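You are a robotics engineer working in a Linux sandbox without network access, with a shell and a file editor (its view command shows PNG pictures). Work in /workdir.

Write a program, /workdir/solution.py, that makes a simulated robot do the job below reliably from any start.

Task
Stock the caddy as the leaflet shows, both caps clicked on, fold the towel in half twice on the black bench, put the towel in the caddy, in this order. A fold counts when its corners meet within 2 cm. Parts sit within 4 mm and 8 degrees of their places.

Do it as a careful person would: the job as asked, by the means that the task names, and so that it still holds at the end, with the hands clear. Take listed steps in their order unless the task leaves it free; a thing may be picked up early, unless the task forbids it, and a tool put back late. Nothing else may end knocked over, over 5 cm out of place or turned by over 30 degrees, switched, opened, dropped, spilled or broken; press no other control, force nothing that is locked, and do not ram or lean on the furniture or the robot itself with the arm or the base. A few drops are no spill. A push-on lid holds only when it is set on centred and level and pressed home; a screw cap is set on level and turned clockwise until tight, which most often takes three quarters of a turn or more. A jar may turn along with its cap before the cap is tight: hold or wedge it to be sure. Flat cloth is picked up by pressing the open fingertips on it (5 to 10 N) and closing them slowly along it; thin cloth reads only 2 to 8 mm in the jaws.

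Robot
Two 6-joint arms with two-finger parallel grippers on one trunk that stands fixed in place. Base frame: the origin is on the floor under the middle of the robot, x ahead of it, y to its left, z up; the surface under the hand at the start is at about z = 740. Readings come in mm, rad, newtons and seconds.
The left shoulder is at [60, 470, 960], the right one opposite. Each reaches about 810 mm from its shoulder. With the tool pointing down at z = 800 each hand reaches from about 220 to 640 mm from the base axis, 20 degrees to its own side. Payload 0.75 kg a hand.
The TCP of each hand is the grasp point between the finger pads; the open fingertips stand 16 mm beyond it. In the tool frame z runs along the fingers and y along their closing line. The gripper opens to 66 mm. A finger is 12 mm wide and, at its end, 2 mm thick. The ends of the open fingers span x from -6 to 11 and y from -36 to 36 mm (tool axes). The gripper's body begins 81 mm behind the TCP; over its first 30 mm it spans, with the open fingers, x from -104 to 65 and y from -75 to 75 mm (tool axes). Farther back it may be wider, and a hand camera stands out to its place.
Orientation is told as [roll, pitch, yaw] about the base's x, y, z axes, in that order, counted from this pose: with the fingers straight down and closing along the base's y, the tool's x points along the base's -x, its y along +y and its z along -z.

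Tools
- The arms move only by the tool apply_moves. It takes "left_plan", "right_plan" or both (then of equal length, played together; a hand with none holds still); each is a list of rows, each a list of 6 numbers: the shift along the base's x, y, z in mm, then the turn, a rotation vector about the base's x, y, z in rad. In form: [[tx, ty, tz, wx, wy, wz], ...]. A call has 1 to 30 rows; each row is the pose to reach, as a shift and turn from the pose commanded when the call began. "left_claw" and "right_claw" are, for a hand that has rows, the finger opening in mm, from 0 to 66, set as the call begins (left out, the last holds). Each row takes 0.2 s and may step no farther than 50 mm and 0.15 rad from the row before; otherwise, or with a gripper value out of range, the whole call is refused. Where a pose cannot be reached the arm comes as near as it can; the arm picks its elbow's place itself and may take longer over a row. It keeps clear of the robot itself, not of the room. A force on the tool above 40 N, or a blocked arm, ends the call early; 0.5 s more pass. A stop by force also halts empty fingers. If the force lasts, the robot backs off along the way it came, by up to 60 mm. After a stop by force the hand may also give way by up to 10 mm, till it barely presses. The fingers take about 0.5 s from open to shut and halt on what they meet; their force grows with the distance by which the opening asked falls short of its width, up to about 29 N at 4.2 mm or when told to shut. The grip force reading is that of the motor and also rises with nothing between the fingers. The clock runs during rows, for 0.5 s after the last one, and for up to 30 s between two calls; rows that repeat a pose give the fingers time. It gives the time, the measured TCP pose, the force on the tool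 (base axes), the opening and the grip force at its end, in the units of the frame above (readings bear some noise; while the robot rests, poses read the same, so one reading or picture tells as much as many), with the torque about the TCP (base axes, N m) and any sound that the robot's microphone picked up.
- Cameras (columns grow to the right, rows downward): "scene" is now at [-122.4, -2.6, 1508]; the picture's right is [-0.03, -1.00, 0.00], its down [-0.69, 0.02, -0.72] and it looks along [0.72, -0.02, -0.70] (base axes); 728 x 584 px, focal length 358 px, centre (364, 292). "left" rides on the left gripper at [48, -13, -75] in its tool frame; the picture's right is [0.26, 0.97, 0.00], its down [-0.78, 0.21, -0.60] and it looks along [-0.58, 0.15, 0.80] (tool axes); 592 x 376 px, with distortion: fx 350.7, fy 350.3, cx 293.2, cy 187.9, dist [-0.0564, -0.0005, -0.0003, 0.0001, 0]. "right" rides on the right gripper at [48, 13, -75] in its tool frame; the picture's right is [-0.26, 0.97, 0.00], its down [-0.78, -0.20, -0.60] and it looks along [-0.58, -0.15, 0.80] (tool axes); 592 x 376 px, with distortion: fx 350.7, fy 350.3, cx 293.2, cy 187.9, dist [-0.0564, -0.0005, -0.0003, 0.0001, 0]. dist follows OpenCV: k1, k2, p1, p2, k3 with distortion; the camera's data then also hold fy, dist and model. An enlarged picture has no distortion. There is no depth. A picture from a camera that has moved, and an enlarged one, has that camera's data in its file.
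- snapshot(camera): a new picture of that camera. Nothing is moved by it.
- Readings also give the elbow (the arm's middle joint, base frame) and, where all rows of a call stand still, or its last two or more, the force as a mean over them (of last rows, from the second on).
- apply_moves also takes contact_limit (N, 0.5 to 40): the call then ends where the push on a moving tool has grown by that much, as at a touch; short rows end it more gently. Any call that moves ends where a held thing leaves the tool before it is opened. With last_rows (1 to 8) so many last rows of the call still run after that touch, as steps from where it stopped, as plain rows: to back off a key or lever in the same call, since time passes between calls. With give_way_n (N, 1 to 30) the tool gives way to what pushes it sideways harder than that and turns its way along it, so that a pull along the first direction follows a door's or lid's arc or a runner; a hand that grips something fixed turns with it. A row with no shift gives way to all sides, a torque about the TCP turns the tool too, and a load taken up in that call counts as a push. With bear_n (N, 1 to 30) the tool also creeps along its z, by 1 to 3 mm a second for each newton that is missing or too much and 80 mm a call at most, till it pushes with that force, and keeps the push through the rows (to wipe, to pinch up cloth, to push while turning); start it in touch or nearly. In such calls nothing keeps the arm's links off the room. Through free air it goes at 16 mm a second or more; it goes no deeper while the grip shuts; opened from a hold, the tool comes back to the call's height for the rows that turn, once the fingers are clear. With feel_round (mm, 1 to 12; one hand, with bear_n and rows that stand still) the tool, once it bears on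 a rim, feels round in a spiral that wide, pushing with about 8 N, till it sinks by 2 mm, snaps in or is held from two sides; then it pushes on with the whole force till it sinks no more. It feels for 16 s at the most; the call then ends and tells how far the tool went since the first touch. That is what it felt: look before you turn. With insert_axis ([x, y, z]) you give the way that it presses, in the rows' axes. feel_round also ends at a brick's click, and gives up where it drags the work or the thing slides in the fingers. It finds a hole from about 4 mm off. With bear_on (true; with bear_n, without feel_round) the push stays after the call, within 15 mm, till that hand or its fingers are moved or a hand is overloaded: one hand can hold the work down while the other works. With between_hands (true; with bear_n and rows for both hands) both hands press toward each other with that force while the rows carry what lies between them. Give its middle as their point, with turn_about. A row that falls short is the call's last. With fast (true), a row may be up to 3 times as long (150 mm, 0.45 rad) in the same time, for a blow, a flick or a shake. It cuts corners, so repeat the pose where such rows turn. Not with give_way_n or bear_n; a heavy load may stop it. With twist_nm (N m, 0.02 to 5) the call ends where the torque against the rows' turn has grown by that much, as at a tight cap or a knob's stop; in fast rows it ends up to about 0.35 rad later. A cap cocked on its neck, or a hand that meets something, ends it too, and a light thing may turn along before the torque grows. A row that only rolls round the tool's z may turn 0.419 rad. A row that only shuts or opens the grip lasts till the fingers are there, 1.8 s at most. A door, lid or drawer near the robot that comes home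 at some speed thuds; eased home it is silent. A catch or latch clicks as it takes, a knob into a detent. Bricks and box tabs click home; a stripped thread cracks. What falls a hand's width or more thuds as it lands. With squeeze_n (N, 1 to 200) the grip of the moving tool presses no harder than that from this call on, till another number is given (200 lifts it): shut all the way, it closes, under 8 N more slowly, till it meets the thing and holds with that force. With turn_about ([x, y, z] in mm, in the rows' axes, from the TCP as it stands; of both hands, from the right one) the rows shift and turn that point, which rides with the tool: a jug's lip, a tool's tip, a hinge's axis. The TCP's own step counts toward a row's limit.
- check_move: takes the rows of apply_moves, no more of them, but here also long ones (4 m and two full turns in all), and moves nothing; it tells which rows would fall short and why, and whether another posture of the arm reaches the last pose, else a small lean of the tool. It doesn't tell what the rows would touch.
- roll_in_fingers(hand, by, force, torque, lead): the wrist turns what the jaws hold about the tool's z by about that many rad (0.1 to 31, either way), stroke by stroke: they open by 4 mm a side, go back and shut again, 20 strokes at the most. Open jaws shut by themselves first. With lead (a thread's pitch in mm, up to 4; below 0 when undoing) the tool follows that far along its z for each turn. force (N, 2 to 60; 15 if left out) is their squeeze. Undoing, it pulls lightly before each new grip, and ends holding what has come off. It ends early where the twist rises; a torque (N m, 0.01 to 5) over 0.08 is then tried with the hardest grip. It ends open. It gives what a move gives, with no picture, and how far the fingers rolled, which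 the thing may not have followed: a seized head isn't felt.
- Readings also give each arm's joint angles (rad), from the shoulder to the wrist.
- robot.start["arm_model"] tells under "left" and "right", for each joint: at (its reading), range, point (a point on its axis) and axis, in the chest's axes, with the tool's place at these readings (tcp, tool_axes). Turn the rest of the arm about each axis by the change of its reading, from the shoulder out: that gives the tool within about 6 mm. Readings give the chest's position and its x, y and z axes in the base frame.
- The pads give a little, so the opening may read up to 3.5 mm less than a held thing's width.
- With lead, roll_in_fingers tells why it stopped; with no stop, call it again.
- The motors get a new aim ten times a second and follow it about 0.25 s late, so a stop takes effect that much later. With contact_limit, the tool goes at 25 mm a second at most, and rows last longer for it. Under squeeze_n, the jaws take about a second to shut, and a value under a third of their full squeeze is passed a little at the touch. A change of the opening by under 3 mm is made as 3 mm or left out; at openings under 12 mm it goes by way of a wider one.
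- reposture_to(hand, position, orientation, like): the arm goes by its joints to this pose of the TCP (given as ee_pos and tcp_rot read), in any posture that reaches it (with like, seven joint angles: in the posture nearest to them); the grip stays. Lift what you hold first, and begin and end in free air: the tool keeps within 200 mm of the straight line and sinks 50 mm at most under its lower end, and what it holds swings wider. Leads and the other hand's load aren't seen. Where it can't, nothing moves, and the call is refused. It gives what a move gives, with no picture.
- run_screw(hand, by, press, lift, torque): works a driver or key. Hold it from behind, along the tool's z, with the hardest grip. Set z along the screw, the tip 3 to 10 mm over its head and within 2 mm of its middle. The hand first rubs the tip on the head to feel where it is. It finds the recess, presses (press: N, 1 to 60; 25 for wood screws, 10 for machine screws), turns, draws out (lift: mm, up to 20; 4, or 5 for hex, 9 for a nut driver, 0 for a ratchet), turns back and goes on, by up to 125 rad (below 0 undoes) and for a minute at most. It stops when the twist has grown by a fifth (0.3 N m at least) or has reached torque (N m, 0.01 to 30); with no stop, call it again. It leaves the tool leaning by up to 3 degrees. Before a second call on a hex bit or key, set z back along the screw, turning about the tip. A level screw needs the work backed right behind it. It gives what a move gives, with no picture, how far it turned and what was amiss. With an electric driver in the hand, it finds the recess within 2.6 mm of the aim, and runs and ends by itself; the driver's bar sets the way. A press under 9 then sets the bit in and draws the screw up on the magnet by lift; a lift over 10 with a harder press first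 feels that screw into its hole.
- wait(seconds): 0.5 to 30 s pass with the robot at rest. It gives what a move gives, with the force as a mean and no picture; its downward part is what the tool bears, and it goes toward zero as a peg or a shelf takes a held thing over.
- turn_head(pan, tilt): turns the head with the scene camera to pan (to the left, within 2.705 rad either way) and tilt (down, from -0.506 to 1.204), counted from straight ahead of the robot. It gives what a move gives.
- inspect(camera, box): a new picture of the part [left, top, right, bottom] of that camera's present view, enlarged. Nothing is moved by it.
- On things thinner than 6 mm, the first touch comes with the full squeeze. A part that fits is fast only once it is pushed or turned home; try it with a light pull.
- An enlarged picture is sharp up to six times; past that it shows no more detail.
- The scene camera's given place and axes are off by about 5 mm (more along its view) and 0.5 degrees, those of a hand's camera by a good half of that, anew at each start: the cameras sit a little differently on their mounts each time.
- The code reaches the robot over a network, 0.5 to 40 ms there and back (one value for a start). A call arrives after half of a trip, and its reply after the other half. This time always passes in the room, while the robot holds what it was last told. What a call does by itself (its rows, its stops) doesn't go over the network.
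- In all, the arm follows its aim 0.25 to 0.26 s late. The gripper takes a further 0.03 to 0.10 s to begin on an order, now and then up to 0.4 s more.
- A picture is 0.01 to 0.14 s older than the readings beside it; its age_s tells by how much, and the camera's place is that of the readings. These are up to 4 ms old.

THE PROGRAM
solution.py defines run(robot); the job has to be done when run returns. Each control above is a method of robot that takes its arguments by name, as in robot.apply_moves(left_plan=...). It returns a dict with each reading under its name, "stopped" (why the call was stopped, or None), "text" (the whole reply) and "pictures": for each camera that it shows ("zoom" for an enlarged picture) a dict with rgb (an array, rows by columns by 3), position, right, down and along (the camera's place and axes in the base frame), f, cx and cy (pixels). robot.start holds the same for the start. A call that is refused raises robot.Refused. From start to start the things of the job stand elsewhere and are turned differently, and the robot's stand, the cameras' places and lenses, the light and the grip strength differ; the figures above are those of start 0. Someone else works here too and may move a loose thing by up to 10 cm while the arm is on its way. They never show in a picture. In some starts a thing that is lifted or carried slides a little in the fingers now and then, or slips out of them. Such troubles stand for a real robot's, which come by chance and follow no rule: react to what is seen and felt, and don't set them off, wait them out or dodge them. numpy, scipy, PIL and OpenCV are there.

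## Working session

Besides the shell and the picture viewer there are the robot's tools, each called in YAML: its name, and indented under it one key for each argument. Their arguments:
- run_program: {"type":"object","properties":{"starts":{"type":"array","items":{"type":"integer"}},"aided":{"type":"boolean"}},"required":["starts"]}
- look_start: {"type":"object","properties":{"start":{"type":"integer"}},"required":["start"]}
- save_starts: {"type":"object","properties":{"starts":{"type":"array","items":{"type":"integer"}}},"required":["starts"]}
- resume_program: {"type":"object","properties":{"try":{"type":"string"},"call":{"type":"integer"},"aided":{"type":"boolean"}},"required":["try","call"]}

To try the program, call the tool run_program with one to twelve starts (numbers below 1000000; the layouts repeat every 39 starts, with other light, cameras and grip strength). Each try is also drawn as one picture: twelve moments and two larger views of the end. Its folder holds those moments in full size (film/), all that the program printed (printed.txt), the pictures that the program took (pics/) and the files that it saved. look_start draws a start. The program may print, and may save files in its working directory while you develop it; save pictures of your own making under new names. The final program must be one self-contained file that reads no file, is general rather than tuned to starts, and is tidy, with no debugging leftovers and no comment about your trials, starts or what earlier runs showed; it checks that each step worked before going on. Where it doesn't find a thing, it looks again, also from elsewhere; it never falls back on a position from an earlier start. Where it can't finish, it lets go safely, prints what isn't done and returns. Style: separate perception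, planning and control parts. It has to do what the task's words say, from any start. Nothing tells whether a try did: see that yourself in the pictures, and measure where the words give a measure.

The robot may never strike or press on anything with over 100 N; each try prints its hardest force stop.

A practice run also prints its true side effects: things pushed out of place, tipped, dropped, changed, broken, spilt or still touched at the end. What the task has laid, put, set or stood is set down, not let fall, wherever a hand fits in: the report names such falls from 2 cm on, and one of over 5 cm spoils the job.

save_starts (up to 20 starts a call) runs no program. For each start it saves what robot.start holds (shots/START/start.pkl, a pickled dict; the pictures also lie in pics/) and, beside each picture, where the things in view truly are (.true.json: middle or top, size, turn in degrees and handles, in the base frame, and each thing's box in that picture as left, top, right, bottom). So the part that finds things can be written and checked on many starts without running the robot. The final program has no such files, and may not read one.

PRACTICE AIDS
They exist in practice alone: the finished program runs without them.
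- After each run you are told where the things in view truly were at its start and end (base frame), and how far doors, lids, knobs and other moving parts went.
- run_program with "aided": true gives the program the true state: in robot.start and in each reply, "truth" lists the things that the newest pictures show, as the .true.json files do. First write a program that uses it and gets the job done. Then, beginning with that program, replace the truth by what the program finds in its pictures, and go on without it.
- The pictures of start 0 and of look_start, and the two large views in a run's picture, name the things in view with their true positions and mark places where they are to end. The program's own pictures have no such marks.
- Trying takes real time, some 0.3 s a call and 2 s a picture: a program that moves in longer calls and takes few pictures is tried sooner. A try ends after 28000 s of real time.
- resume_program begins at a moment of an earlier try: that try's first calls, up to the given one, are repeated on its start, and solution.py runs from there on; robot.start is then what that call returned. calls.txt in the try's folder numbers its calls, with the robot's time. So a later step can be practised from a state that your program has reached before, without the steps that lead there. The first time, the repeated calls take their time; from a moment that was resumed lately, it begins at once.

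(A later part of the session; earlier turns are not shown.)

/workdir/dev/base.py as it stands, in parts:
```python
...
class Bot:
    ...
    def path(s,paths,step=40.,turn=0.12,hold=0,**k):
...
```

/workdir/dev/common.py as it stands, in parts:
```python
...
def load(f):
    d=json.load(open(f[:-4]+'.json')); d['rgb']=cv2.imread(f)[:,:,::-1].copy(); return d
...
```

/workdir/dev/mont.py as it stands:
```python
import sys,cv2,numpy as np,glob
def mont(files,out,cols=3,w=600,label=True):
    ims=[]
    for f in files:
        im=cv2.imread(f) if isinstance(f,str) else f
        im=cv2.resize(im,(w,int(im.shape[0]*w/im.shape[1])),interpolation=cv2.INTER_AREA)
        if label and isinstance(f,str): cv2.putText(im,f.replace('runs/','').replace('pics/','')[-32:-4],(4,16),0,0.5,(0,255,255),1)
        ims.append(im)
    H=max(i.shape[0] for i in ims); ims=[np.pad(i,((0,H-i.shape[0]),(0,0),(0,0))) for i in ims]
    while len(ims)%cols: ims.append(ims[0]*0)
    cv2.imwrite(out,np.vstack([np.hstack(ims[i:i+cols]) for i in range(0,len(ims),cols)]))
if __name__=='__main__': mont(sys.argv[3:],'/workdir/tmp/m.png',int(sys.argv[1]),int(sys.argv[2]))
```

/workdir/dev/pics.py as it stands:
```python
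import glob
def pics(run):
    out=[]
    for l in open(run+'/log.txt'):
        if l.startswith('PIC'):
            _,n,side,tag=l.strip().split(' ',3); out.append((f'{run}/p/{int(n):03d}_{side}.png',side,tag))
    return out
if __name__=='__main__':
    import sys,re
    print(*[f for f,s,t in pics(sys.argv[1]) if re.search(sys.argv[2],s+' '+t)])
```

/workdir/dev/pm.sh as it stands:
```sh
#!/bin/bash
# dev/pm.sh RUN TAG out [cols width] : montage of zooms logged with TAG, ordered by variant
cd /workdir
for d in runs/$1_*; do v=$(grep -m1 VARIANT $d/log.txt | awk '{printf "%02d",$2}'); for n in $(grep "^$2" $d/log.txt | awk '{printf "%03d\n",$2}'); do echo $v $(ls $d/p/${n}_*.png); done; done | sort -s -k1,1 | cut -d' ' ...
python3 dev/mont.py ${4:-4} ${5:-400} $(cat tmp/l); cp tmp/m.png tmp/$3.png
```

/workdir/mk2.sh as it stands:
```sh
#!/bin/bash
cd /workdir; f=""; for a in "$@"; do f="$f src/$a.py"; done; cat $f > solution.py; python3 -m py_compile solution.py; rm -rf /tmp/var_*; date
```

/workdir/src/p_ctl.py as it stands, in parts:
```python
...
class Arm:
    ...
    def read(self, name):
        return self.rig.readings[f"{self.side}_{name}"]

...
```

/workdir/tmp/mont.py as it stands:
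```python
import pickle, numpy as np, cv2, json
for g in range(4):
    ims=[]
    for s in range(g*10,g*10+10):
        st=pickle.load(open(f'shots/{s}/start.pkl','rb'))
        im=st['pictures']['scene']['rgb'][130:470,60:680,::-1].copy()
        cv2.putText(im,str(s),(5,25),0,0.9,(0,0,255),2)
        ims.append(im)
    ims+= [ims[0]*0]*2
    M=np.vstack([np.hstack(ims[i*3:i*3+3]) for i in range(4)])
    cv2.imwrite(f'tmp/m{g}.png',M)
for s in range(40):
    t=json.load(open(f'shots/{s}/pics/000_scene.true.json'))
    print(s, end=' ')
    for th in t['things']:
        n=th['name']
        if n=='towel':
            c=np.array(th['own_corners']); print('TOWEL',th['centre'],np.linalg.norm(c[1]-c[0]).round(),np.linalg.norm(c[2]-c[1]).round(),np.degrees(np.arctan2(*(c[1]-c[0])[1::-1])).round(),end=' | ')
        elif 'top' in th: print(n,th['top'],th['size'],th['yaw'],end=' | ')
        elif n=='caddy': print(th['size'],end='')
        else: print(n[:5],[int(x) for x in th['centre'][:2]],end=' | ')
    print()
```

```bash
cd /workdir
python3 dev/mont.py 3 520 $(for s in 452 218 179; do ls runs/034_start$s/p/*_left.png | tail -3; done); cat tmp/cf.py; cat dev/common.py | head -40; grep -n "def in_plain_sight" -A12 src/*.py | cut -d- -f3-
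```

```text
import sys; sys.path.insert(0,'dev')
from common import *
G=src('a_geom','b_view','c_fit','d_hand','e_things'); globals().update(G)
def hv(f,mount=None):
    d=load(f); s=d['camera']; run=f.split('/p/')[0]; st=int(run.split('start')[1].split('_')[0])
    S=pickle.load(open(f'shots/{st}/start.pkl','rb')); v=View(d,grey_balance(S['pictures'][s])); T,op=toolpose(G,d)
    m=find_mount(View(load(sorted(glob.glob(run+f'/p/*{s}.png'))[0])),*toolpose(G,load(sorted(glob.glob(run+f'/p/*{s}.png'))[0])))
    fix=T@m.inverse()@T.inverse(); v.eye,v.axes=fix(v.eye),fix.axes@v.axes; hide_fingers(v,T,op); v.tool=T; v.d=d; return v
if __name__=='__main__':
  ims=[]
  for f,g in [('runs/027_start10/p/017_right.png',(408,-409)),('runs/027_start23/p/017_right.png',(411,-384))]:
    v=hv(f); s=fit_caddy(v,[],Pose([*g,740]),THICK_PEG,36,(.06,.06,12,8)); print(s.foot,s.share)
    ims.append(dots(v,s.pose(caddy_edges(s.pose.inverse()(v.eye),[])[:,:3])))
  mont(ims,'tmp/m.png',2,950)
import sys,json,glob,re,pickle,time
sys.path.insert(0,'/workdir/dev')
from mont import mont
from pics import pics
import numpy as np,cv2
np.set_printoptions(precision=2,suppress=True,linewidth=200)
def src(*names):
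    g={}
    for n in names: exec(compile(open(f'/workdir/src/{n}.py').read(),n,'exec'),g)
    g.setdefault('dev_log',lambda *a:None)
    return g
def load(f):
    d=json.load(open(f[:-4]+'.json')); d['rgb']=cv2.imread(f)[:,:,::-1].copy(); return d
def dots(v,P,im=None,col=(0,255,255),sc=2,px=False):
    if im is None: im=cv2.resize(np.clip(v.rgb[:,:,::-1]*1.3,0,255).astype(np.uint8),None,fx=sc,fy=sc,interpolation=cv2.INTER_CUBIC)
    for u in (P if px else v.project(P)):
        if abs(u).max()<3000: cv2.circle(im,(int((u[0]*sc-.5)*16),int((u[1]*sc-.5)*16)),24,col,-1,cv2.LINE_AA,4)
    return im
def toolpose(g,d,s=None):
    s=s or d['camera']; rd=d['readings']; return g['Pose'](rd[s+'_ee_pos'],g['Rotation'].from_euler('xyz',rd[s+'_tcp_rot']).as_matrix()@g['TOOL_DOWN']),rd[s+'_opening']
_cal={}
def hview(g,f):
    run=f.split('/p/')[0]; d=load(f); s=d['camera']; st=int(run.split('start')[1].split('_')[0])
    if (run,s) not in _cal:
        try: S=pickle.load(open(f'/workdir/shots/{st}/start.pkl','rb')); bal=g['grey_balance'](S['pictures'][s])
        except Exception: bal=g['grey_balance'](d)
        m=None
        if s!='scene':
            for f2,side,tag in pics(run):
                if side==s and m is None: d2=load(f2); m=g['find_mount'](g['View'](d2),*toolpose(g,d2))
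        _cal[run,s]=bal,m
    bal,m=_cal[run,s]; v=g['View'](d,bal)
    if s!='scene':
        T,op=toolpose(g,d); fix=T@m.inverse()@T.inverse(); v.eye,v.axes=fix(v.eye),fix.axes@v.axes; g['hide_fingers'](v,T,op); v.tool=T
    v.d=d; v.file=f
    return v
src/c_fit.py:51:def in_plain_sight(view, pixels):
    return view.shows(pixels) & (view.sample(view.hidden, pixels[:, None])[:, 0] < 0.01)


def find_edges(view, pixels, normals, width, likeness=None):
    """The best edge within so many pixels along each normal, and whether there is one.

    With a likeness map, edges count more where it falls off along the normal.
    """
    steps = np.arange(-width - 1, width + 1.01, 0.5)
    line = pixels[:, None] + steps[:, None] * normals[:, None]
    aside = np.arange(-2, 3)[:, None] * (normals[:, ::-1] * [1, -1])[:, None, None]
    tones = view.sample(view.tones, line[:, :, None] + aside).mean(2)
```

View /workdir/tmp/m.png

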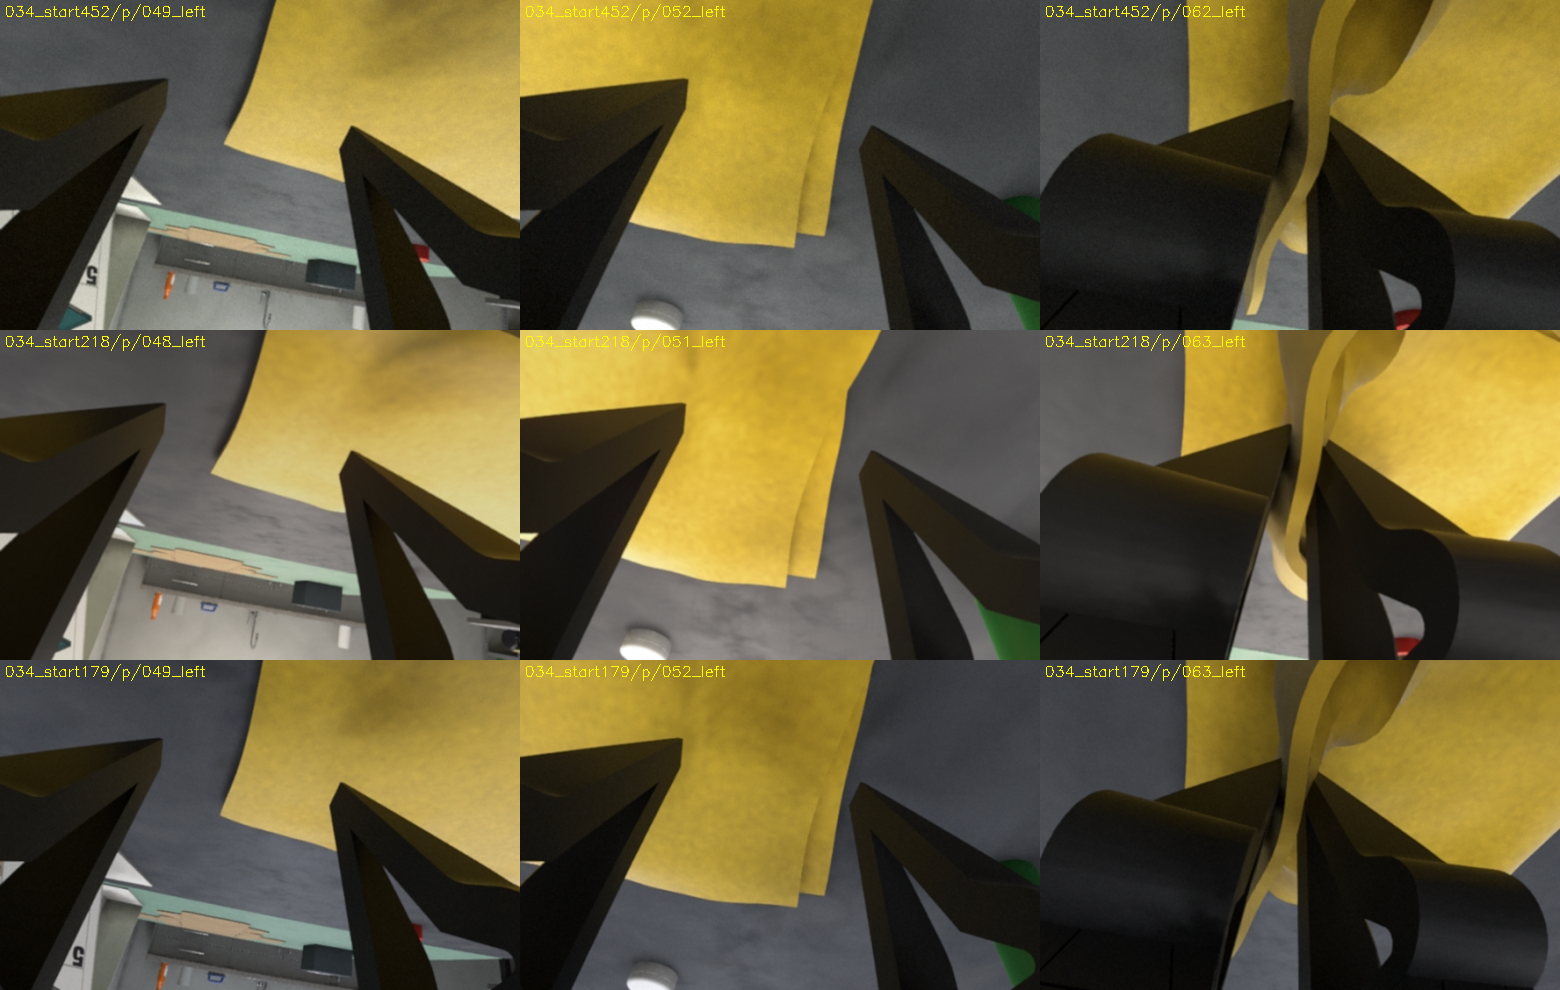

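```bash
cd /workdir; dev/pm.sh 034 PICH mh 4 400; python3 - <<'E'
import cv2,numpy as np,sys
sys.path.insert(0,'dev')
fs=open('tmp/l').read().split()
ims=[]
for f in fs:
    a=cv2.imread(f); h,w=a.shape[:2]; ims.append(cv2.resize(a[int(h*.25):int(h*.8),int(w*.15):int(w*.75)],(400,294)))
cv2.imwrite('tmp/mh.png',np.vstack([np.hstack(ims[i:i+4]) for i in (0,4,8)]))
E
```

```text
(no output)
```

View /workdir/tmp/mh.png

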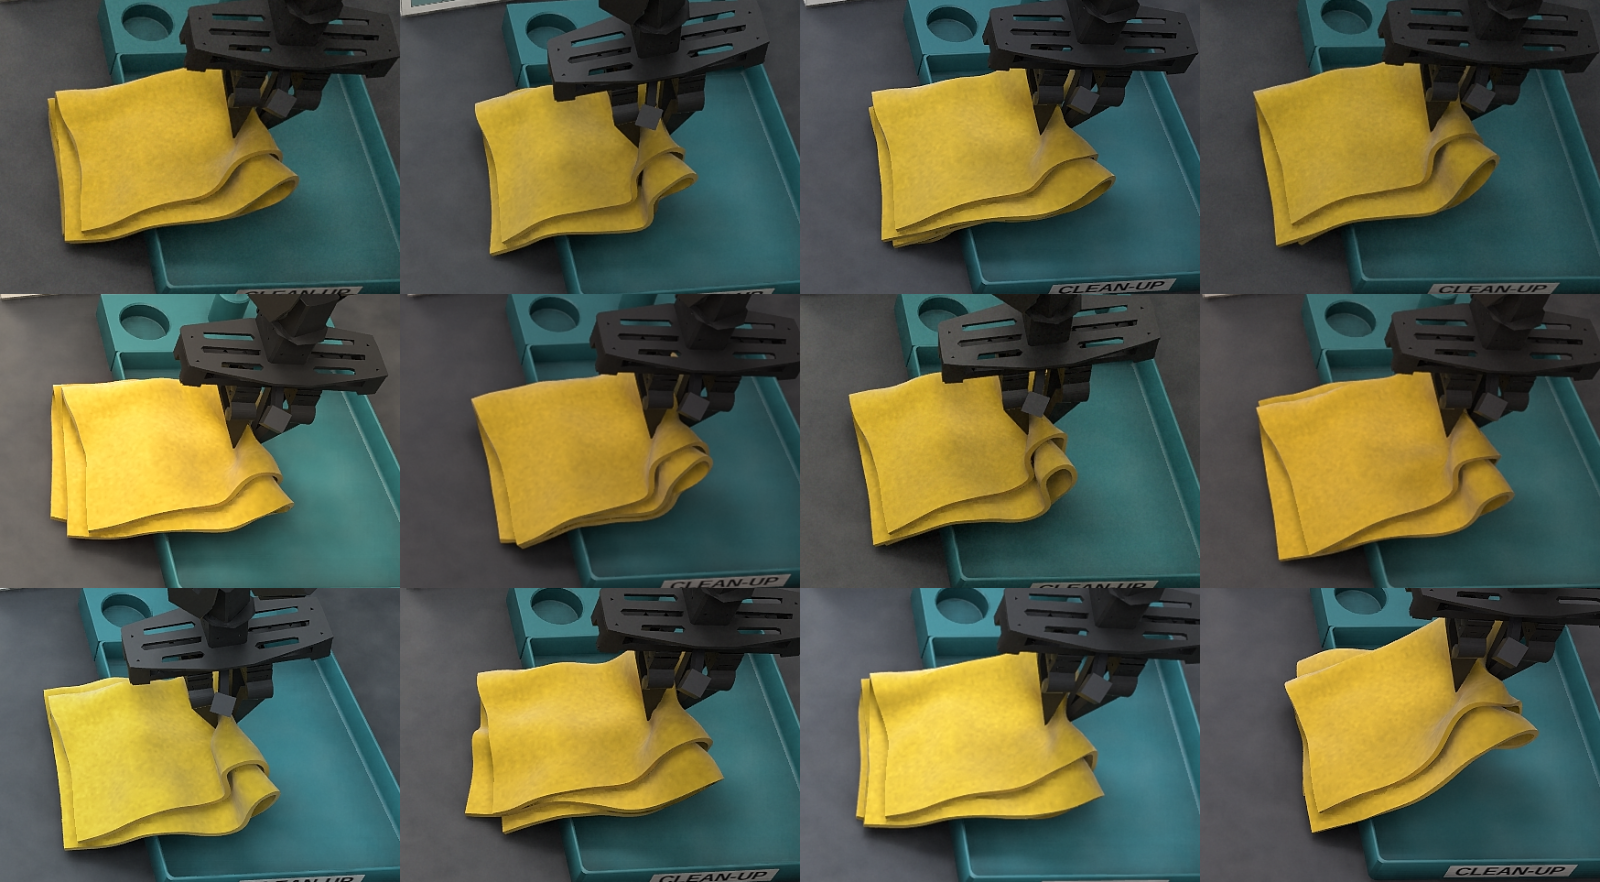

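View /workdir/tmp/m3.png

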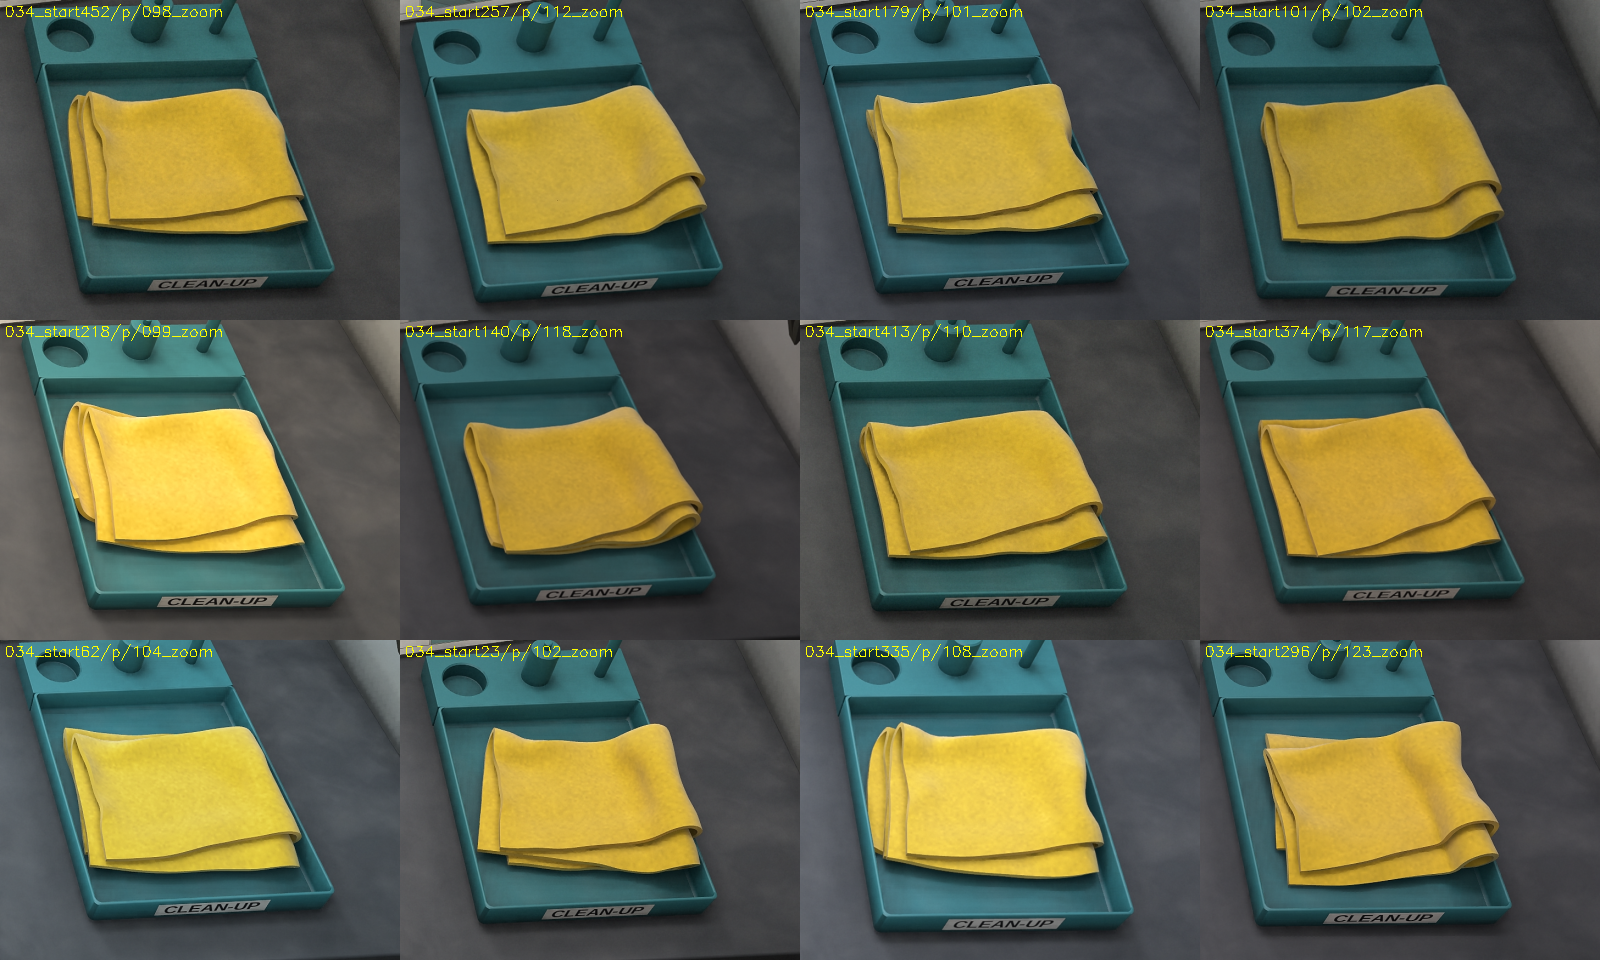

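```bash
cd /workdir; for r in 034_start218 032_start218 034_start62 033_start62 034_start452; do echo == $r; sed -n '/RES F1/,/RES F2/p' runs/$r/log.txt | grep -E "^(edge|towel)|squeeze_n': 200|left_claw': 44" | sed 's/.*corners/c/; s/{.*//; s/F \[[^]]*\]//; s/\.[0-9]\b//g; s/, /,/g' ; grep -B3 "RES F1" runs/$r/log.txt | grep towel | sed 's/.*corners/strip/; s/\.[0-9]\b//g; s/, /,/g'; done
```

```text
== 034_start218
edge left [422,-48,752] d -15.38
edge left [398,323,752] d 7.39
 # 58 106 apply L [410,297,760]  op 9 
 # 65 115 apply L [428,-0,785]  op 44 
c [358,124] [351,-62] [505,-73] [516,120] true [[515,-59,759],[503,-51,743],[509,-61,748],[518,-70,753]]
strip [341,311] [356,-67] [491,-71] [468,330] true [[484,340,743],[500,-60,743],[506,-70,748],[491,326,749]]
== 032_start218
edge left [435,-55,752] d -17.03
edge left [428,328,752] d 7.82
 # 55 96 apply L [438,305,761]  op 6 
c [390,332] [354,-61] [491,-62] [499,293] true [[474,329,764],[503,-48,743],[507,-61,747],[498,319,786]]
 # 61 104 apply L [445,6,786]  op 44 
c [362,126] [343,-82] [478,-89] [514,111] true [[500,-51,762],[500,-76,743],[503,-89,747],[508,-63,755]]
strip [343,313] [352,-72] [489,-75] [484,317] true [[486,338,743],[501,-62,743],[505,-75,747],[496,324,749]]
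== 034_start62
edge left [415,-63,752] d -17.89
edge left [395,310,752] d 4
 # 60 110 apply L [406,285,760]  op 9 
 # 67 119 apply L [419,-16,785]  op 43 
c [358,120] [345,-68] [500,-71] [511,119] true [[509,-79,760],[495,-68,743],[499,-81,747],[514,-84,754]]
strip [339,307] [354,-72] [489,-74] [469,329] true [[484,326,743],[494,-74,743],[499,-87,747],[492,311,749]]
== 033_start62
edge left [417,-65,752] d -15.57
edge left [406,312,752] d 4.54
 # 59 106 apply L [415,290,760]  op 7 
 # 68 116 apply L [423,-3,785]  op 44 
c [353,125] [347,-75] [483,-72] [508,120] true [[496,-58,761],[493,-75,743],[501,-85,748],[500,-70,755]]
strip [338,311] [356,-73] [490,-74] [480,319] true [[481,324,743],[492,-75,743],[500,-86,748],[491,312,749]]
== 034_start452
edge left [414,-53,752] d -16
edge left [406,323,752] d 7.43
 # 57 107 apply L [411,301,761]  op 8 
 # 64 115 apply L [421,-0,783]  op 44 
c [355,126] [347,-62] [503,-75] [514,119] true [[491,-67,760],[496,-50,743],[501,-61,748],[499,-74,754]]
strip [353,312] [354,-70] [491,-74] [483,317] true [[479,336,743],[492,-64,743],[496,-75,748],[487,323,749]]
```

```bash
cd /workdir; for r in 031 032 033 034; do for d in runs/${r}_*; do grep -m1 "RES op" $d/log.txt | cut -d' ' -f3,4; done; done | tr ' ' '\n' | sort -n | uniq -c | tr '\n' ' ' | sed 's/  */ /g'; echo; python3 - <<'E'
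import json,glob,numpy as np
R=[]
for s in range(39):
    f=glob.glob(f'/workdir/shots/{s}/pics/*scene*.true.json')[0]
    T=json.load(open(f)); T=T if isinstance(T,list) else T.get('things',T)
    t=[x for x in T if x['name']=='towel'][0]; c=np.array(t['own_corners'])[:,:2]
    cad=[x for x in T if x['name']=='caddy' and 'top' in x][0]
    m=c.mean(0); e=c[0]-c[1]; 
    R.append([s,*m,np.degrees(np.arctan2(e[0],abs(e[1]))*np.sign(e[1])),c[:,0].min(),c[:,0].max(),c[:,1].min(),c[:,1].max(),*cad['top'][:2],cad['yaw']])
R=np.array(R); np.set_printoptions(precision=0,suppress=True,linewidth=200); print(R.min(0)); print(R.max(0)); print(R[:,[0,1,2,3,4,8,9,10]].round().astype(int).tolist())
E
```

```text
 1 2.9 1 3.4 1 3.5 1 3.6 3 3.7 11 3.8 4 3.9 21 4.0 5 4.1 14 4.2 6 4.3 5 4.4 2 4.5 2 4.6 3 4.8 3 4.9 2 5.0 2 5.1 2 5.2 2 5.3 1 5.4 1 5.7 1 6.2 2 8.0 
[   0.  366.  -94.   -5.  201.  526. -302.  113.  360. -425.  -90.]
[  38.  543.   33.    7.  394.  695. -172.  240.  510. -375.  -90.]
[[0, 484, -31, -3, 324, 460, -375, -90], [1, 416, -21, 2, 261, 360, -375, -90], [2, 436, -68, 0, 287, 410, -425, -90], [3, 366, -23, 5, 201, 360, -375, -90], [4, 513, -33, 1, 360, 460, -375, -90], [5, 464, 33, 0, 318, 460, -375, -90], [6, 543, 8, 0, 394, 510, -375, -90], [7, 520, -29, 3, 360, 460, -375, -90], [8, 474, -70, 7, 305, 410, -425, -90], [9, 448, -6, -2, 294, 360, -375, -90], [10, 418, -87, 1, 265, 410, -425, -90], [11, 496, -28, -3, 339, 460, -375, -90], [12, 536, -29, -3, 376, 460, -375, -90], [13, 509, -23, 5, 345, 460, -375, -90], [14, 398, 0, 0, 248, 410, -375, -90], [15, 462, -35, -2, 307, 460, -375, -90], [16, 454, -41, -2, 300, 410, -375, -90], [17, 495, -34, 0, 345, 460, -375, -90], [18, 386, -18, 0, 237, 360, -375, -90], [19, 473, -34, 4, 311, 410, -375, -90], [20, 500, -5, 2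, 346, 460, -375, -90], [21, 428, -30, 2, 273, 410, -375, -90], [22, 424, -94, 1, 273, 410, -425, -90], [23, 429, -36, 4, 267, 410, -375, -90], [24, 509, -24, 0, 360, 460, -375, -90], [25, 450, -29, -3, 289, 410, -375, -90], [26, 424, -90, 0, 274, 410, -425, -90], [27, 467, -22, 3, 309, 460, -375, -90], [28, 464, -38, 2, 310, 460, -375, -90], [29, 525, -28, 1, 374, 510, -375, -90], [30, 402, -25, 0, 253, 410, -375, -90], [31, 476, -33, -4, 314, 460, -375, -90], [32, 390, -92, 0, 240, 360, -425, -90], [33, 403, -40, 2, 249, 410, -375, -90], [34, 465, -14, 3, 307, 460, -375, -90], [35, 525, 17, -2, 370, 460, -375, -90], [36, 371, -32, -2, 216, 360, -375, -90], [37, 512, -41, 0, 363, 460, -375, -90], [38, 415, -73, -5, 248, 410, -425, -90]]
```

```bash
cd /workdir && ls src && wc -l src/* && cat mk3.sh
```

```text
a_geom.py
b_view.py
c_fit.py
d_hand.py
dev.py
e_things.py
f_eyes.py
k_kin.py
m_plan.py
old_e_things.py
old_p_ctl.py
p_ctl.py
q_parts.py
r_cloth.py
x_a.py
x_b.py
x_c.py
x_d.py
x_dir.py
x_fold1.py
x_g.py
x_j.py
x_k.py
x_lib.py
x_mid.py
x_p.py
x_pinch.py
x_pk.py
x_s.py
x_scoop.py
x_v.py
x_w.py
    73 src/a_geom.py
    59 src/b_view.py
   194 src/c_fit.py
    42 src/d_hand.py
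    68 src/dev.py
   239 src/e_things.py
    63 src/f_eyes.py
    75 src/k_kin.py
   153 src/m_plan.py
    93 src/old_e_things.py
   168 src/old_p_ctl.py
   180 src/p_ctl.py
   518 src/q_parts.py
   179 src/r_cloth.py
     7 src/x_a.py
    31 src/x_b.py
    73 src/x_c.py
    74 src/x_d.py
    21 src/x_dir.py
    44 src/x_fold1.py
    15 src/x_g.py
     6 src/x_j.py
    35 src/x_k.py
    57 src/x_lib.py
    78 src/x_mid.py
    21 src/x_p.py
    35 src/x_pinch.py
    49 src/x_pk.py
    16 src/x_s.py
    31 src/x_scoop.py
     5 src/x_v.py
     5 src/x_w.py
  2707 total
#!/bin/bash
cd /workdir; ./mk2.sh a_geom b_view c_fit d_hand e_things f_eyes dev k_kin m_plan p_ctl q_parts "$@"; python3 -m pyflakes solution.py 2>/dev/null | head
```

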